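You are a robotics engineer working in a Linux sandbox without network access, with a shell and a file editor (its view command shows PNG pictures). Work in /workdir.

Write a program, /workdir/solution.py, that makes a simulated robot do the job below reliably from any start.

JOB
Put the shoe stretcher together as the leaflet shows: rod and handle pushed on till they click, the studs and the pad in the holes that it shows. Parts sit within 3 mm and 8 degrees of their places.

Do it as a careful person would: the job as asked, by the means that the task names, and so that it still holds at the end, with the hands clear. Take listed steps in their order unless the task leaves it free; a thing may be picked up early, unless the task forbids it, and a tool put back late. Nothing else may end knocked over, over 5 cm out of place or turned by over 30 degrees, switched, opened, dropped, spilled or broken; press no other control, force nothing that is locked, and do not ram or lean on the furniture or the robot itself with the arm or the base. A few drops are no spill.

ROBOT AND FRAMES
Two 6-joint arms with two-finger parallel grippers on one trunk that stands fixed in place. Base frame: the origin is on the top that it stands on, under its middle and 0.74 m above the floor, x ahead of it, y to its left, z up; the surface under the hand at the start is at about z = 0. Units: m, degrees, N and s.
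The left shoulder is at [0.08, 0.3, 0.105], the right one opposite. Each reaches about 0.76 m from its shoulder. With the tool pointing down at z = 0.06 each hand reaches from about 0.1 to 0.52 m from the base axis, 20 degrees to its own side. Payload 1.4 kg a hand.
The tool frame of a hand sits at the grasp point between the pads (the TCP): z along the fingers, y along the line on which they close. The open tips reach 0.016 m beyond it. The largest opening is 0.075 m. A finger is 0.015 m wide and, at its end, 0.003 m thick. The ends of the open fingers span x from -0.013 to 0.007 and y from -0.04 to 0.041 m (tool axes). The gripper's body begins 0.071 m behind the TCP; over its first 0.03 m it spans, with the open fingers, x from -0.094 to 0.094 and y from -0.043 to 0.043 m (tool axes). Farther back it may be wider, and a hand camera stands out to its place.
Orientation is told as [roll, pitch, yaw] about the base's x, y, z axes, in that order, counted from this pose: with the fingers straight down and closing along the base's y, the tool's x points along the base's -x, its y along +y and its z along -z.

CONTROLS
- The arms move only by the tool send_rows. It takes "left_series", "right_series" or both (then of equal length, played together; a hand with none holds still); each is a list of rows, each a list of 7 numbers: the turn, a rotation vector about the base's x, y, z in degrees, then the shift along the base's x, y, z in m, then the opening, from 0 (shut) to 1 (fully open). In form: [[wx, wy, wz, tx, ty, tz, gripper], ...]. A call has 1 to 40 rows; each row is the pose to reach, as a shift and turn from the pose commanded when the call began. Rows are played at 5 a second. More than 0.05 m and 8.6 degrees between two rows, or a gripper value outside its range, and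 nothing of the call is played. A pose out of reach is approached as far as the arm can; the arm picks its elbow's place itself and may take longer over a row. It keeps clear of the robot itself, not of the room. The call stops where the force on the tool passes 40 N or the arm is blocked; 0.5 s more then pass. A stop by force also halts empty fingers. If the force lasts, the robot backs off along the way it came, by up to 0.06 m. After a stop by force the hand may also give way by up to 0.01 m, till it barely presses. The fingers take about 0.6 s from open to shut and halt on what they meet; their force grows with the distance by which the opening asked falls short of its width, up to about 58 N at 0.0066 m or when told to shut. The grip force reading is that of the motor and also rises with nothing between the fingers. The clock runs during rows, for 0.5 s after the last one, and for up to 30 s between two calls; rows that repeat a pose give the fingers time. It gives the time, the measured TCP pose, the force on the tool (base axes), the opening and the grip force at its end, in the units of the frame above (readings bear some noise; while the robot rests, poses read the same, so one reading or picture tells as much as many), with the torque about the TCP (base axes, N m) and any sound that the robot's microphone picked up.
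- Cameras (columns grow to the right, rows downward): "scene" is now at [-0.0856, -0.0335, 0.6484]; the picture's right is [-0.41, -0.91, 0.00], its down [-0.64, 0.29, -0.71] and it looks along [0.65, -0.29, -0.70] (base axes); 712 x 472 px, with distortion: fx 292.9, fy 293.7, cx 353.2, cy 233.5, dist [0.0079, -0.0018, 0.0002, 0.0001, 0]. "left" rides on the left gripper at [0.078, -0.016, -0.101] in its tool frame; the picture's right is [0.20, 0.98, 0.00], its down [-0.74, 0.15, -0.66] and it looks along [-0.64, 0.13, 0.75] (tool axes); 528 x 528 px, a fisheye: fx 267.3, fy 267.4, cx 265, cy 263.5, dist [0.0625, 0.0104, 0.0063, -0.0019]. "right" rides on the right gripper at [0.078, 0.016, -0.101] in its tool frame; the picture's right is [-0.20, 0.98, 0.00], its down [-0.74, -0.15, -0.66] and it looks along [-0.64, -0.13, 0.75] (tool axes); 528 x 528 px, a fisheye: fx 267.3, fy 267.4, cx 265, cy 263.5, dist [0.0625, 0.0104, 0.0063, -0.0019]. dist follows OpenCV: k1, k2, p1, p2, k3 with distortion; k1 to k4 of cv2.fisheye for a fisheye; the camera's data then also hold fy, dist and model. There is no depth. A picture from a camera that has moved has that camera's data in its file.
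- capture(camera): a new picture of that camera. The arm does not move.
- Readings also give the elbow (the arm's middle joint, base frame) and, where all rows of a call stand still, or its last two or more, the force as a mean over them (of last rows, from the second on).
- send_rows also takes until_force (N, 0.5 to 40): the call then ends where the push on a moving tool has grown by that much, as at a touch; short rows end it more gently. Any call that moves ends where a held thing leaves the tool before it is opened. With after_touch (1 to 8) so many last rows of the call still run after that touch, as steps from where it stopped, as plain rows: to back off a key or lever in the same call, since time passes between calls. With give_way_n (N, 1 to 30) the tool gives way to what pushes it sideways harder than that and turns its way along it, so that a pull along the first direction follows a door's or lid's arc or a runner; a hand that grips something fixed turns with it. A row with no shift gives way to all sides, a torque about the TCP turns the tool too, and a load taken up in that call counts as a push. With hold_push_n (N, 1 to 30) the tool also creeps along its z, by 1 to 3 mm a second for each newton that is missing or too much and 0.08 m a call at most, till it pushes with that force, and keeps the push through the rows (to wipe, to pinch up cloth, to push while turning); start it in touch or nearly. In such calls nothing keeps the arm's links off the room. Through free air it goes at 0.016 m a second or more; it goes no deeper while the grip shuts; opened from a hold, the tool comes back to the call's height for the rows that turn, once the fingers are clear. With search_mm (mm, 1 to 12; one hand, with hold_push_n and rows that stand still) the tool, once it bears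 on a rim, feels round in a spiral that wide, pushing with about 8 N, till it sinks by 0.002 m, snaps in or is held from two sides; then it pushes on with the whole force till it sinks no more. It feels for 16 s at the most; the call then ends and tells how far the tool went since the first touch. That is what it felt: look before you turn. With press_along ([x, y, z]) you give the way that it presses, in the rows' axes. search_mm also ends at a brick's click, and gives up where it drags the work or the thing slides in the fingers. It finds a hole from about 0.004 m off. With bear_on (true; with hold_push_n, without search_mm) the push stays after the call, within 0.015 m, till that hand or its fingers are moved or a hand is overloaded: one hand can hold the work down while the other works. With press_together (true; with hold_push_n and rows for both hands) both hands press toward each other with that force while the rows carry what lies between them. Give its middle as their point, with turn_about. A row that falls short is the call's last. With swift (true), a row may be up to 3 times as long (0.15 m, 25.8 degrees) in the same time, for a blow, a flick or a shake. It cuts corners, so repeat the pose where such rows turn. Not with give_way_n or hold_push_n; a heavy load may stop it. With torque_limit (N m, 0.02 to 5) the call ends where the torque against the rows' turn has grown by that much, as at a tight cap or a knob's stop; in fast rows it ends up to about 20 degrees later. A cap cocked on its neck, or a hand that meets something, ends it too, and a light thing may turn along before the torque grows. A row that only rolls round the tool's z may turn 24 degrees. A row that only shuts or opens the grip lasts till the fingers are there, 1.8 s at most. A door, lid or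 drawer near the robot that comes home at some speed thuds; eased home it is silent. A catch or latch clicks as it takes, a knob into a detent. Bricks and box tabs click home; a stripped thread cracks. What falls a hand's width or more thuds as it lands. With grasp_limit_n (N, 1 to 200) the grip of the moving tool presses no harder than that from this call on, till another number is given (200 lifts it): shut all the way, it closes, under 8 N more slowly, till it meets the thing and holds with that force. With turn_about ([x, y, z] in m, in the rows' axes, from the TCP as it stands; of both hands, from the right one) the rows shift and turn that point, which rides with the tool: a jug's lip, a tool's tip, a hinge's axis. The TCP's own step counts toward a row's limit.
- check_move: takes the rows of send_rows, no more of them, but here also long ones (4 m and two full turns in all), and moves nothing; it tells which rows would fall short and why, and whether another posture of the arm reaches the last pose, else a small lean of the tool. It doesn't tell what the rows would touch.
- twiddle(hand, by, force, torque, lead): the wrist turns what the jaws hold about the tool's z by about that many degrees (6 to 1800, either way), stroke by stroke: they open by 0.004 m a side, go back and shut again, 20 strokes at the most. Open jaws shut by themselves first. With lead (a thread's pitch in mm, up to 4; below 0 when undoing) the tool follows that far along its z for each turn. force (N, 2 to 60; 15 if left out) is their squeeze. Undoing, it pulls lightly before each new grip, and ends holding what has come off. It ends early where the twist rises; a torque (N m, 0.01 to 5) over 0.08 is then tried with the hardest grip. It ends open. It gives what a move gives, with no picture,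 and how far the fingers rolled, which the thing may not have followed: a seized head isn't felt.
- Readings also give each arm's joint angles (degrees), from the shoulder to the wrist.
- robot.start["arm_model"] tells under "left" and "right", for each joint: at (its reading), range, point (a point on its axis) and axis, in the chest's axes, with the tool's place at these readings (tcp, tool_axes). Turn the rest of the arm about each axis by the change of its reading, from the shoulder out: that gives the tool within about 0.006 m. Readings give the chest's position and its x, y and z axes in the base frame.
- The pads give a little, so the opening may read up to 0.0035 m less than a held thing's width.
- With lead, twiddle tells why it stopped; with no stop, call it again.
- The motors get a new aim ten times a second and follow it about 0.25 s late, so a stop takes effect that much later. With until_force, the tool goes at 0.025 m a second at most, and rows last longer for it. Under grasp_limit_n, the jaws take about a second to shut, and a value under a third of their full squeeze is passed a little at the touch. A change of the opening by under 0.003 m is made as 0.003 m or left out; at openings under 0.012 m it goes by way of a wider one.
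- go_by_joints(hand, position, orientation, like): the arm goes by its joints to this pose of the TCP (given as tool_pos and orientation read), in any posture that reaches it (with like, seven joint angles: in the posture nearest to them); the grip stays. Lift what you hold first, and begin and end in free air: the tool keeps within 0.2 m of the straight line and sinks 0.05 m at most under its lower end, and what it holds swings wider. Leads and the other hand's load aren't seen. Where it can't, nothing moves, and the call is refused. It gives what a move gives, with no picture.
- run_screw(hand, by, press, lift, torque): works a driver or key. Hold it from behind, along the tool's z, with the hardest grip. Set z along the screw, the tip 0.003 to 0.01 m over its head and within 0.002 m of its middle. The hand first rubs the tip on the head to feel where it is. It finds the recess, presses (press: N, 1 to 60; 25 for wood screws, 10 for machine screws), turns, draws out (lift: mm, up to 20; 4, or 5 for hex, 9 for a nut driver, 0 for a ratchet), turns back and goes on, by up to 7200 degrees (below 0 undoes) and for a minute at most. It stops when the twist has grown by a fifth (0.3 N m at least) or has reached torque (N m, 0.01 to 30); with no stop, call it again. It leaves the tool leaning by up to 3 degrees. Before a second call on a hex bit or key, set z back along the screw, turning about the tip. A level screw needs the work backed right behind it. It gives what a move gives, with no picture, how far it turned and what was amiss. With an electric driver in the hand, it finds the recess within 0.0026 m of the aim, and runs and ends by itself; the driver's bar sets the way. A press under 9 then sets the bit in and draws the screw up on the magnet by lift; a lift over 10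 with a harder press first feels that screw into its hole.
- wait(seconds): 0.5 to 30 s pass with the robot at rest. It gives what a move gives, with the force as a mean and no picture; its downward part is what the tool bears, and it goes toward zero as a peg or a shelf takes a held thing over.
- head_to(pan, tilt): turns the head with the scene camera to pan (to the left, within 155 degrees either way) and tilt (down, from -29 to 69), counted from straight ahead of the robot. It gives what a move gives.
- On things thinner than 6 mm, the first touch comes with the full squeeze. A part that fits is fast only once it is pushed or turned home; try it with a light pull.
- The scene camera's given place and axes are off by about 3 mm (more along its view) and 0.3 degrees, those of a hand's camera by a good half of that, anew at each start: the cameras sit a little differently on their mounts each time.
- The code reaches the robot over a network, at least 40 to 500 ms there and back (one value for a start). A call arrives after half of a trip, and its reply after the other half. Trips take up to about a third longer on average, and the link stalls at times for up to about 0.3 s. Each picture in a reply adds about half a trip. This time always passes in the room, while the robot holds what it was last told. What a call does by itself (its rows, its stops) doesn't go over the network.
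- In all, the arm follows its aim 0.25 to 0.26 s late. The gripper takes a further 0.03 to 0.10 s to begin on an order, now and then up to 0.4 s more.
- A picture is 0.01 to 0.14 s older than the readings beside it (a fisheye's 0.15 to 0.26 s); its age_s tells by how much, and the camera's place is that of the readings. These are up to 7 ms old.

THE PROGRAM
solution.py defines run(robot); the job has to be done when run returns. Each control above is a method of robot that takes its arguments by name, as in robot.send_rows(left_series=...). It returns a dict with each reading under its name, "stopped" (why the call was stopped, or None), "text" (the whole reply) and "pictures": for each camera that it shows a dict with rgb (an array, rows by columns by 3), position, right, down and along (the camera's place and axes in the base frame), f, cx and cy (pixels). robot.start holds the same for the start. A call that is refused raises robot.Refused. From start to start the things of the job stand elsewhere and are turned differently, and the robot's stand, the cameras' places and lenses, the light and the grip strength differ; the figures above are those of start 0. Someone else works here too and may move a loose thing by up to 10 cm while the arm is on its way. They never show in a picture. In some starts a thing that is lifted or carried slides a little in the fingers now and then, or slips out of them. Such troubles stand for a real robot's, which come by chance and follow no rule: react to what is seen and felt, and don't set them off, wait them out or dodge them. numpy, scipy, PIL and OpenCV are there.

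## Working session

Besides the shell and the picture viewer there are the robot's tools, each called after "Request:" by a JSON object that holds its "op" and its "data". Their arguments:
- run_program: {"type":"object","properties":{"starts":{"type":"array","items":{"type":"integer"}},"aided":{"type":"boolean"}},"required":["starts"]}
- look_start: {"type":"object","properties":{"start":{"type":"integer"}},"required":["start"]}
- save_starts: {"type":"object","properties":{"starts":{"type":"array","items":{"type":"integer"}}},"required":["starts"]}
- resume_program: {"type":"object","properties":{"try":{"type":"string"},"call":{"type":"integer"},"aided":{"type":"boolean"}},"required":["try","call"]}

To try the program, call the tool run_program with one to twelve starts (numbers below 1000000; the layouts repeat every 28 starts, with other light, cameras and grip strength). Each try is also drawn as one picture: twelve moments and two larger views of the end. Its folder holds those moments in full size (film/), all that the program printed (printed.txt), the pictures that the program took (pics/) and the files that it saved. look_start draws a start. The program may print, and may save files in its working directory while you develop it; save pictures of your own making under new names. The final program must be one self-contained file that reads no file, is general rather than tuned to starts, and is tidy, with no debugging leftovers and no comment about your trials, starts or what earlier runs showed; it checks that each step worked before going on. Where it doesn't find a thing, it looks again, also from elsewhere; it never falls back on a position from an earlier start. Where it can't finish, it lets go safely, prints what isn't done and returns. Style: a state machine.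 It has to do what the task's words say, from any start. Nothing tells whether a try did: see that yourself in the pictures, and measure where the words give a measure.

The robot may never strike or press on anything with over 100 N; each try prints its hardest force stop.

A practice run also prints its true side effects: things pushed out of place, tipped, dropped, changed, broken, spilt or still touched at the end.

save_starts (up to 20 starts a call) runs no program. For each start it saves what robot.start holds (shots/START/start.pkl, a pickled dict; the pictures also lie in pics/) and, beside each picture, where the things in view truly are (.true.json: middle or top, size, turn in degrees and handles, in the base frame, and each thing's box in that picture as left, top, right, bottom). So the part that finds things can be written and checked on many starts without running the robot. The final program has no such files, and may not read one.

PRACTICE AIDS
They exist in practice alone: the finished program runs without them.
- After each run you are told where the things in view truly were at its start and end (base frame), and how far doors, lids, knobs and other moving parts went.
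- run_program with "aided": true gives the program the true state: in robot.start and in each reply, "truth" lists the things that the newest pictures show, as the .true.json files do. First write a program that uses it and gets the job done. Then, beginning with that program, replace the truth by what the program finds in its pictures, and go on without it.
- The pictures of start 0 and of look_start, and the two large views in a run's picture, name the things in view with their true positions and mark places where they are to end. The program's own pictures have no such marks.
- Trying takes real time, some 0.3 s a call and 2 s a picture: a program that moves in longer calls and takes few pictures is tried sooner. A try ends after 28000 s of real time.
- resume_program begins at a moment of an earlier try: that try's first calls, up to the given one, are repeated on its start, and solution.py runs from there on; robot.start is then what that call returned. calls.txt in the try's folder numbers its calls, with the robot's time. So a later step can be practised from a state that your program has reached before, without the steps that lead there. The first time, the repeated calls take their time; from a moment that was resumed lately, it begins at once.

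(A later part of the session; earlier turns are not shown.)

```bash
cd /workdir && cat src/c_vision.py
```

```text
# ---------------------------------------------------------------- pictures

MAT_COLOUR = np.array([85.0, 97.0, 90.0])


def ramp(values, zero, one):
    return np.clip((values - zero) / (one - zero), 0, 1)


def sample(image, pixels):
    flat = pixels.reshape(len(pixels), -1, 2).astype(np.float32)
    values = cv2.remap(image, flat[..., 0], flat[..., 1], cv2.INTER_LINEAR, borderMode=cv2.BORDER_REPLICATE)
    return values.reshape(pixels.shape[:-1] + image.shape[2:])


class Picture:
    """One picture with its lens; colours are judged relative to the green mat's."""

    def __init__(self, camera, data):
        self.camera = camera
        self.raw = np.asarray(data["rgb"], np.float32)
        self.size = np.array(self.raw.shape[1::-1])
        self.focal = np.array([data["f"], data["fy"]])
        self.centre = np.array([data["cx"], data["cy"]])
        self.fisheye = data["model"] == "fisheye"
        self.bend = np.array(data["dist"][:4] if self.fisheye else [*data["dist"][:2], 0, 0])
        self.given_pose = frame(data["right"], data["along"], data["position"])
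        self.balance(MAT_COLOUR)

    def balance(self, mat_colour, saturation=1.0):
        self.rgb = cv2.GaussianBlur(self.raw, (0, 0), 0.6) * (MAT_COLOUR / mat_colour).astype(np.float32)
        logs = np.log(self.rgb + 4) - np.log(MAT_COLOUR + 4).astype(np.float32)
        self.tones = (logs[..., 0] - logs[..., 1]) / saturation, (logs[..., 2] - logs[..., 1]) / saturation, logs[..., 1]
        self.masks = {}

    def _distort(self, t):
        k, s = self.bend, t * t
        return t * (1 + s * (k[0] + s * (k[1] + s * (k[2] + s * k[3]))))

    def pixels(self, points):
        """Where points in the camera's frame appear."""
        off = np.hypot(points[..., 0], points[..., 1])
        angle = np.minimum(np.arctan2(off, points[..., 2]), 1.4)
        radius = self._distort(angle if self.fisheye else np.tan(np.minimum(angle, 1.1)))
        return points[..., :2] * (radius / np.maximum(off, 1e-12))[..., None] * self.focal + self.centre

    def rays(self, pixels):
        plane = (pixels - self.centre) / self.focal
        radius = np.linalg.norm(plane, axis=-1, keepdims=True)
        grid = np.linspace(0, 1.9 if not self.fisheye else 1.4, 1500)
        t = np.interp(radius, self._distort(grid), grid)
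        angle = t if self.fisheye else np.arctan(t)
        return np.concatenate([unit(plane) * np.sin(angle), np.cos(angle)], axis=-1)

    def shows(self, pixels, border=4):
        inside = ((pixels > border) & (pixels < self.size - 1 - border)).all(-1)
        return inside & (np.linalg.norm(pixels - self.centre, axis=-1) < 305) if self.fisheye else inside

    def mask(self, colour):
        """How well each pixel has one of the named colours, from 0 to 1."""
        if colour not in self.masks:
            self.masks[colour] = self._judge(colour, *self.tones).astype(np.float32)
        return self.masks[colour]

    def _judge(self, colour, red, blue, light):
        if colour == "mat":
            return ramp(red - 0.3 * blue, 0.16, 0.05) * ramp(np.abs(blue), 0.22, 0.10) * ramp(light, -1.2, -0.8)
        if colour == "wood":
            return (ramp(red - 0.5 * blue, 0.16, 0.34) * ramp(red + blue, 0.55, 0.35) * ramp(blue, -0.70, -0.52)
                    * ramp(light, -1.1, -0.7))
        if colour == "lit wood":
            brightest = cv2.dilate(self.rgb[..., 0] * self.mask("wood"), np.ones((9, 9)))
            return self.mask("wood") * ramp(self.rgb[..., 0] / (brightest + 1), 0.62, 0.82)
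        if colour == "beech":
            return self.mask("wood") * (0.55 + 0.45 * ramp(red, 0.32, 0.39))
        if colour == "brass":
            return ramp(blue + 0.6 * red, -0.17, -0.38) * ramp(blue, -0.35, -0.55)
        if colour == "red":
            return ramp(red + blue, 0.35, 0.70) * ramp(red, 0.4, 0.65)
        if colour == "blue":
            return ramp(blue - 0.3 * red, 0.06, 0.22)
        if colour == "steel":
            return ramp(red, 0.04, 0.11) * ramp(red - blue, 0.55, 0.35) * ramp(red, 0.33, 0.26) * ramp(light, -0.6, -0.4)
        if colour == "hole":
            around = cv2.morphologyEx(np.ascontiguousarray(self.rgb[..., 0]), cv2.MORPH_CLOSE, np.ones((27, 27)))
            return ramp(self.rgb[..., 0] / (around + 1), 0.75, 0.45)
        grey = ramp(blue, -0.16, -0.05) * ramp(blue, 0.40, 0.28) * ramp(red, 0.45, 0.3)
        if colour == "finger":
            return ramp(light, -0.15, -0.4) * ramp(blue, -0.35, -0.2) * ramp(np.abs(red - 0.15), 0.35, 0.2)
        if colour == "black":
            return grey * ramp(light, 0.05, -0.2) * np.maximum(ramp(red + blue, 0.03, 0.12), ramp(light, -0.45, -0.7))
        white = grey * ramp(light, 0.15, 0.4)
        if colour == "white in shade":
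            return np.maximum(white, grey * ramp(red, 0.05, 0.11) * ramp(red - blue, 0.36, 0.24) * ramp(light, -0.5, -0.3))
        return white

    def find_edges(self, pixels, normals, reach, colour):
        """Along each outward normal, the offset at which `colour` ends, and how sure that is.

        Sureness is -1 where the colour goes on past the outline, so that there is nothing to be seen.
        """
        steps = np.arange(-math.ceil(reach.max()) - 2.5, math.ceil(reach.max()) + 2.6, 0.5)
        line = pixels[:, None] + steps[:, None] * normals[:, None]
        along = (normals[:, ::-1] * [1, -1])[:, None]
        signal = 300 * self.tones[0][..., None].repeat(2, -1) if colour == "steel" else self.rgb  # steel mirrors lamps
        rgb = sum(sample(signal, line + k * along) for k in (-1, 0, 1)) / 3
        mask = sample(self.mask(colour), line)
        slope = (rgb[:, 7:-3] - rgb[:, 3:-7])
        slope = np.linalg.norm(slope - 0.45 * slope.mean(-1, keepdims=True), axis=-1)
        inner, outer = np.maximum(mask[:, :-10], mask[:, 2:-8]), np.minimum(mask[:, 10:], mask[:, 8:-2])
        sure = (inner - outer) * ramp(slope, 3, 12)
        steps = steps[5:-5]
        peak = (slope[:, 1:-1] >= slope[:, :-2]) & (slope[:, 1:-1] > slope[:, 2:])
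        near = np.abs(steps[1:-1]) / reach[:, None]
        score = sure[:, 1:-1] * peak * (near <= 1) * (1 - 0.5 * near) * np.minimum(slope[:, 1:-1], 60) ** 0.3
        rows, best = np.arange(len(pixels)), score.argmax(1) + 1
        before, at, after = (slope[rows, best + k] for k in (-1, 0, 1))
        offset = steps[best] + 0.25 * (before - after) / np.minimum(before - 2 * at + after, -1e-6)
        sure = np.where(score[rows, best - 1] > 0, sure[rows, best], 0)
        blank = mask[:, np.abs(np.abs(np.arange(mask.shape[1]) - mask.shape[1] // 2) - 5) <= 1].min(1) > 0.25
        found = np.where(sure > 0.25, offset, np.nan)
        beside = np.lib.stride_tricks.sliding_window_view(np.pad(found, 3, constant_values=np.nan), 7)
        support = (np.abs(beside - found[:, None]) < 1 + 0.15 * reach[:, None]).sum(1)
        return offset, np.where(support >= 3, sure * support / 7, -1.0 * blank)


# ---------------------------------------------------------------- the world as the robot believes it

class Body:
    """A rigid thing, placed relative to a parent: another body, a hand or the base (None)."""

    def __init__(self, name, states):
        self.name, self.states = name, states
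        self.parent = None
        self.local = None


class Outline:
    """Points on the visible outline of one solid in one picture."""

    def __init__(self, body, solid, points, normals):
        self.body, self.solid, self.points, self.normals = body, solid, points, normals


class Match:
    """How a thing's outline agrees with a picture: points on an edge, points that tell anything, all points."""

    def __init__(self, agreed=0, telling=0, shown=0):
        self.agreed, self.telling, self.shown = agreed, telling, shown
        self.share = agreed / max(telling, 0.5 * shown, 1)

    def __add__(self, other):
        return Match(self.agreed + other.agreed, self.telling + other.telling, self.shown + other.shown)

    def confirms(self):
        return self.agreed >= 12 and self.share >= 0.6

    def refutes(self, least=15):
        return self.telling >= least and self.agreed < 0.4 * self.telling


class World:
    """A Kalman filter over the places of all things and over the errors of arms and cameras.

    An arm's errors are its joints' offsets, their sag under the arm's weight, a shift of its foot,
    a slack that fades as it moves, and its camera's seat. Pictures correct everything together, by
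    matching the outlines of the things' models to colour edges.
    """

    ARM_SPREAD = np.concatenate([
        np.array([1.5, 1.5, 1.5, 3, 3, 3]) * DEG, np.array([0, 0.6, 0.6, 6, 6, 0]) * 1e-3, [5 * MM] * 3,
        [0.25 * DEG] * 3, [0.8 * MM] * 3, [0.2 * DEG] * 3, [1.3 * MM, 1.3 * MM, 2.5 * MM]])
    OFFSET, SAG, FOOT, SLACK, SEAT = slice(0, 6), slice(6, 12), slice(12, 15), slice(15, 21), slice(21, 27)
    USUAL_SAG = np.array([0, 1, 1, 10, 10, 0]) * 1e-3
    SCENE_SPREAD = np.array([0.3 * DEG] * 3 + [3 * MM, 3 * MM, 5 * MM])

    def __init__(self, start):
        count = len(self.ARM_SPREAD)
        self.states = {"left": slice(0, count), "right": slice(count, 2 * count),
                       "scene": slice(2 * count, 2 * count + 6)}
        first = 2 * count + 6
        self.bodies = {name: Body(name, slice(first + 6 * i, first + 6 * i + 6)) for i, name in enumerate(SHAPES)}
        self.errors = np.zeros(first)
        for side in SIDES:
            self.errors[self.states[side]][self.SAG] = self.USUAL_SAG
        spread = np.concatenate([self.ARM_SPREAD, self.ARM_SPREAD, self.SCENE_SPREAD, np.zeros(6 * len(SHAPES))])
        self.cov = np.diag(spread ** 2)
        self.joints = {side: read_joints(start, side) for side in SIDES}
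        self.opening = {side: start[side + "_opening"] for side in SIDES}
        self.mount = {side: inverse(read_tool(start, side)) @ Picture(side, start["pictures"][side]).given_pose
                      for side in SIDES}
        self.mount_readings = {side: 0 for side in SIDES}
        self.colours = {}

    # -- arms

    def learn_mount(self, picture):
        """Averages the readings of a camera's place on its hand."""
        side = picture.camera
        self.mount_readings[side] += 1
        old, new = self.mount[side], inverse(Chain(side, self.joints[side]).tool) @ picture.given_pose
        self.mount[side] = nudged(old, step_between(old, new) / self.mount_readings[side])

    def take_readings(self, reply):
        for side in SIDES:
            q = read_joints(reply, side)
            travel = np.abs(q - self.joints[side]).max()
            self.joints[side], self.opening[side] = q, reply[side + "_opening"]
            self.loosen_arm(side, math.exp(-travel / (25 * DEG) - 0.01))

    def loosen_arm(self, side, keep):
        slack = np.arange(self.states[side].start, self.states[side].stop)[self.SLACK]
        self.errors[slack] *= keep
        self.cov[slack] *= keep
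        self.cov[:, slack] *= keep
        self.cov[slack, slack] += (1 - keep ** 2) * self.ARM_SPREAD[self.SLACK] ** 2

    def true_chain(self, side, q):
        errors = self.errors[self.states[side]]
        return Chain(side, q + errors[self.OFFSET] + errors[self.SAG] * Chain(side, q).weight_torques())

    def hand_at(self, side, q):
        """Where the hand truly is when the joints read q."""
        errors = self.errors[self.states[side]]
        tool = shift(errors[self.FOOT]) @ self.true_chain(side, q).tool
        return tool @ nudged(np.eye(4), errors[self.SLACK])

    def rough_joints(self, side, tools):
        """The joint readings for one pose of the hand or many, but for the arm's sag."""
        errors = self.errors[self.states[side]]
        bare = shift(-errors[self.FOOT]) @ tools @ inverse(nudged(np.eye(4), errors[self.SLACK]))
        return solve_joints(side, bare) - errors[self.OFFSET]

    def joints_for(self, side, tool):
        """The joint readings that truly bring the hand to a pose."""
        q = self.rough_joints(side, tool)
        return q - self.errors[self.states[side]][self.SAG] * Chain(side, q).weight_torques()

    # -- poses and how they depend on the state

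    def pose(self, name):
        if name is None:
            return np.eye(4)
        if name in SIDES:
            return self.hand_at(name, self.joints[name])
        return self.pose(self.bodies[name].parent) @ self.bodies[name].local

    def relative(self, name, to):
        return inverse(self.pose(to)) @ self.pose(name)

    def twists(self, name):
        result = np.zeros((6, len(self.cov)))
        if name in SIDES:
            own, tool = result[:, self.states[name]], self.pose(name)
            own[:, self.OFFSET] = self.true_chain(name, self.joints[name]).twists()
            own[:, self.SAG] = own[:, self.OFFSET] * Chain(name, self.joints[name]).weight_torques()
            own[3:, self.FOOT] = np.eye(3)
            own[:, self.SLACK] = twist_matrix(tool[:3, :3], tool[:3, 3])
        elif name is not None:
            body = self.bodies[name]
            result = self.twists(body.parent)
            result[:, body.states] = twist_matrix(self.pose(body.parent)[:3, :3], self.pose(name)[:3, 3])
        return result

    def camera_pose(self, picture):
        if picture.camera == "scene":
            return picture.given_pose @ nudged(np.eye(4), self.errors[self.states["scene"]])
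        return self.pose(picture.camera) @ self.hand_camera(picture.camera)

    def hand_camera(self, side):
        return self.mount[side] @ nudged(np.eye(4), self.errors[self.states[side]][self.SEAT])

    def camera_twists(self, picture):
        pose = self.camera_pose(picture)
        own = twist_matrix(pose[:3, :3], pose[:3, 3])
        if picture.camera == "scene":
            result = self.twists(None)
            result[:, self.states["scene"]] = own
        else:
            result = self.twists(picture.camera)
            result[:, self.states[picture.camera]][:, self.SEAT] = own
        return result

    def snapshot(self):
        return self.errors.copy(), self.cov.copy(), {n: (b.parent, b.local) for n, b in self.bodies.items()}

    def restore(self, snapshot):
        self.errors, self.cov = snapshot[0].copy(), snapshot[1].copy()
        for name, (parent, local) in snapshot[2].items():
            self.bodies[name].parent, self.bodies[name].local = parent, local

    def _step(self, step):
        self.errors = self.errors + step[:len(self.errors)]
        for body in self.known():
            body.local = nudged(body.local, step[body.states])

    def root(self, name):
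        """The hand that carries a thing, or None."""
        while name in self.bodies:
            name = self.bodies[name].parent
        return name

    def family(self, name):
        """A thing and all that is on it."""
        return [name] + [member for body in self.known() if body.parent == name for member in self.family(body.name)]

    def load(self, side):
        """The things that a hand carries."""
        return [body.name for body in self.known() if self.root(body.name) == side]

    def known(self):
        return [body for body in self.bodies.values() if self.is_known(body.name)]

    def is_known(self, name):
        body = self.bodies.get(name)
        return body is None or (body.local is not None and self.is_known(body.parent))

    # -- changing beliefs about bodies

    def place(self, name, parent, local, spread):
        """Forgets a body's past. `spread`: turns and shifts in the parent's axes."""
        body = self.bodies[name]
        body.parent, body.local = parent, local
        self.cov[body.states] = 0
        self.cov[:, body.states] = 0
        self.loosen(name, spread)

    def loosen(self, name, spread):
        states = self.bodies[name].states
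        self.cov[states, states] += np.diag(np.square(spread))

    def attach(self, name, parent):
        """Gives a body a new parent; it stays where it is."""
        body, change = self.bodies[name], np.eye(len(self.cov))
        change[body.states] = self._steps(name, parent)
        self.cov = change @ self.cov @ change.T
        body.parent, body.local = parent, self.relative(name, parent)

    def constrain(self, name, reference, misfit):
        """Tells the filter that misfit(pose relative to `reference`) is 0, give or take 1."""
        pose = self.relative(name, reference)
        value = np.asarray(misfit(pose))
        slopes = np.transpose([(misfit(nudged(pose, 1e-6 * e)) - value) / 1e-6 for e in np.eye(6)])
        slopes = slopes @ self._steps(name, reference)
        gain = self.cov @ slopes.T @ np.linalg.inv(slopes @ self.cov @ slopes.T + np.eye(len(value)))
        self.cov = self.cov - gain @ slopes @ self.cov
        self._step(-gain @ value)

    def _steps(self, name, reference):
        """How a body's pose relative to another depends on the state."""
        axes = twist_matrix(self.pose(reference)[:3, :3], self.pose(name)[:3, 3])
        return np.linalg.solve(axes, self.twists(name) - self.twists(reference))

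    # -- seeing

    def placed_solids(self, camera=None):
        """(owner, solid, pose) of all that is known; of the robot, all that this camera can see."""
        result = []
        for body in self.known():
            result += [(body.name, *entry) for entry in part_solids(body.name, self.pose(body.name))]
        for side in SIDES:
            hand = self.pose(side)
            result += [(side, solid, hand @ pose) for solid, pose in hand_solids(side, self.opening[side])
                       if side != camera or solid is not CAMERA_BLOCK]
            if side != camera:
                result += [(side + " arm", solid, pose)
                           for solid, pose in arm_solids(self.true_chain(side, self.joints[side]))]
        return result

    @staticmethod
    def hidden(points, eye, solids, owner=None, own_solid=None):
        """Which points have something in front of them, or a like-coloured part of their body behind."""
        result = np.zeros(len(points), bool)
        distance = np.linalg.norm(points - eye, axis=1)
        rays = (points - eye) / distance[:, None]
        for name, solid, pose in solids:
            if solid is own_solid or not solid.opaque or (name == owner and own_solid.upright and solid.colour is None):
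                continue
            margin = solid.margin if name != owner else -3 * solid.roughness * (not own_solid.opaque)
            to_centre = carry(pose, solid.centre) - eye
            near = ~result & (to_centre @ to_centre - (rays @ to_centre) ** 2 < (solid.radius + margin) ** 2)
            if near.any():
                enter, leave = solid.span(carry(inverse(pose), eye), rays[near] @ pose[:3, :3], margin)
                blends = name == owner and solid.colour == own_solid.colour
                result[near] = (enter < leave) & (leave > 0) & (blends | (enter < distance[near] - 0.4 * MM))
        return result

    def outlines(self, picture, names):
        camera = self.camera_pose(picture)
        solids = self.placed_solids(picture.camera)
        result = []
        for name, solid, pose in solids:
            if name not in names or solid.colour is None or not solid.samples:
                continue
            points, normals = solid.outline(carry(inverse(pose), camera[:3, 3]), 2.5 / picture.focal[0])
            points, normals = carry(pose, points), normals @ pose[:3, :3].T
            keep = picture.shows(picture.pixels(carry(inverse(camera), points)))
            keep[keep] = ~self.hidden(points[keep], camera[:3, 3], solids, name, solid)
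            keep = np.flatnonzero(keep)
            if len(keep) > 2:
                keep = keep[::1 + len(keep) // solid.samples]
                result.append(Outline(name, solid, points[keep], normals[keep]))
        return result

    def colours_on(self, picture, name, xs, ys, z):
        """The colours at the visible ones of a grid of points on a thing."""
        camera = self.camera_pose(picture)
        points = carry(self.pose(name), box(np.arange(*xs, 0.012), np.arange(*ys, 0.012), (z,)))
        pixels = picture.pixels(carry(inverse(camera), points))
        keep = picture.shows(pixels) & ~self.hidden(points, camera[:3, 3], self.placed_solids(picture.camera))
        return sample(cv2.blur(picture.raw, (3, 3)), pixels[keep]) if keep.any() else np.zeros((0, 3))

    def balance(self, picture):
        """Sets the picture's colours by the mat and the rack, wherever enough of them shows."""
        mat, saturation = self.colours.get(picture.camera, (None, 1.0))
        colours = self.colours_on(picture, "board", (-0.27, 0.28), (-0.005, 0.14), 0.001)
        if len(colours) > (5 if mat is None else 40):
            redness = (colours[:, 0] + 1) / (colours[:, 1] + 1)
            mat = np.median(colours[redness < np.percentile(redness, 30) + 0.06], axis=0)
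            colours = self.colours_on(picture, "rack", (-0.27, 0.28), (-0.045, 0.05), 0.009) if self.is_known("rack") else []
            if len(colours) > 40:
                logs = np.log(colours * MAT_COLOUR / mat + 4) - np.log(MAT_COLOUR + 4)
                saturation = float(np.clip(np.median(logs[:, 0] - logs[:, 1]) / 0.30, 0.75, 1.3))
            self.colours[picture.camera] = mat, saturation
        picture.balance(MAT_COLOUR if mat is None else mat, saturation)

    def measure(self, picture, outline, slopes, reach):
        """For each outline point: how far outside it the edge lies (pixels), and how sure that is."""
        local = carry(inverse(self.camera_pose(picture)), outline.points)
        outward = outline.normals @ self.camera_pose(picture)[:3, :3]
        pixels = picture.pixels(local)
        normals = unit(picture.pixels(local + 1e-5 * outward) - pixels)
        spread = np.sqrt(np.maximum(np.einsum("ij,ij->i", slopes @ self.cov, slopes), 0))
        offset, sure = picture.find_edges(pixels, normals, np.minimum(3 * spread + 2.5, reach), outline.solid.colour)
        seen = picture.rays(pixels + offset[:, None] * normals)
        return picture.focal[0] * np.einsum("ij,ij->i", seen, outward), sure

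    def fit(self, picture, names, reaches=(24, 14, 8, 4, 2.5, 2.5), passive=(), start=None):
        """Corrects the state by the outlines of the named things and gives the Match of each.

        The search for edges narrows through `reaches` (pixels) and begins a step `start` from the
        present state. `passive` things are only compared.
        """
        prior, total = self.snapshot(), np.zeros(len(self.cov)) if start is None else start
        self._step(total)
        for reach in reaches:
            eye, camera_twists = self.camera_pose(picture)[:3, 3], self.camera_twists(picture)
            twists = {name: self.twists(name) - camera_twists for name in names}
            information, pull = np.zeros_like(self.cov), np.zeros(len(self.cov))
            matched = {name: np.zeros(3) for name in names}
            for outline in self.outlines(picture, names):
                scale = picture.focal[0] / np.linalg.norm(outline.points - eye, axis=1, keepdims=True)
                slopes = scale * np.hstack([np.cross(outline.points, outline.normals), outline.normals])
                slopes = slopes @ twists[outline.body]
                offset, sure = self.measure(picture, outline, slopes, reach)
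                noise = np.hypot(0.6, outline.solid.roughness * scale[:, 0])
                weight = np.maximum(sure, 0) * (outline.body not in passive) / (noise ** 2 + (reach / 10) ** 2)
                weight /= 1 + (offset / np.maximum(reach / 3, noise)) ** 2
                target, common = offset + slopes @ total, weight @ slopes
                share = 1 / (weight.sum() + 1 / outline.solid.blur ** 2)  # an outline may seem evenly too wide
                information += slopes.T @ (weight[:, None] * slopes) - share * np.outer(common, common)
                pull += (weight * target) @ slopes - share * common * (weight @ target)
                matched[outline.body] += [np.sum((sure > 0) & (np.abs(offset) < 0.6 + noise)), np.sum(sure >= 0), len(sure)]
            cov = np.linalg.solve(np.eye(len(total)) + prior[1] @ information, prior[1])
            total = cov @ pull
            self.restore(prior)
            self._step(total)
        self.cov = (cov + cov.T) / 2
        return {name: Match(*counts) for name, counts in matched.items()}
```

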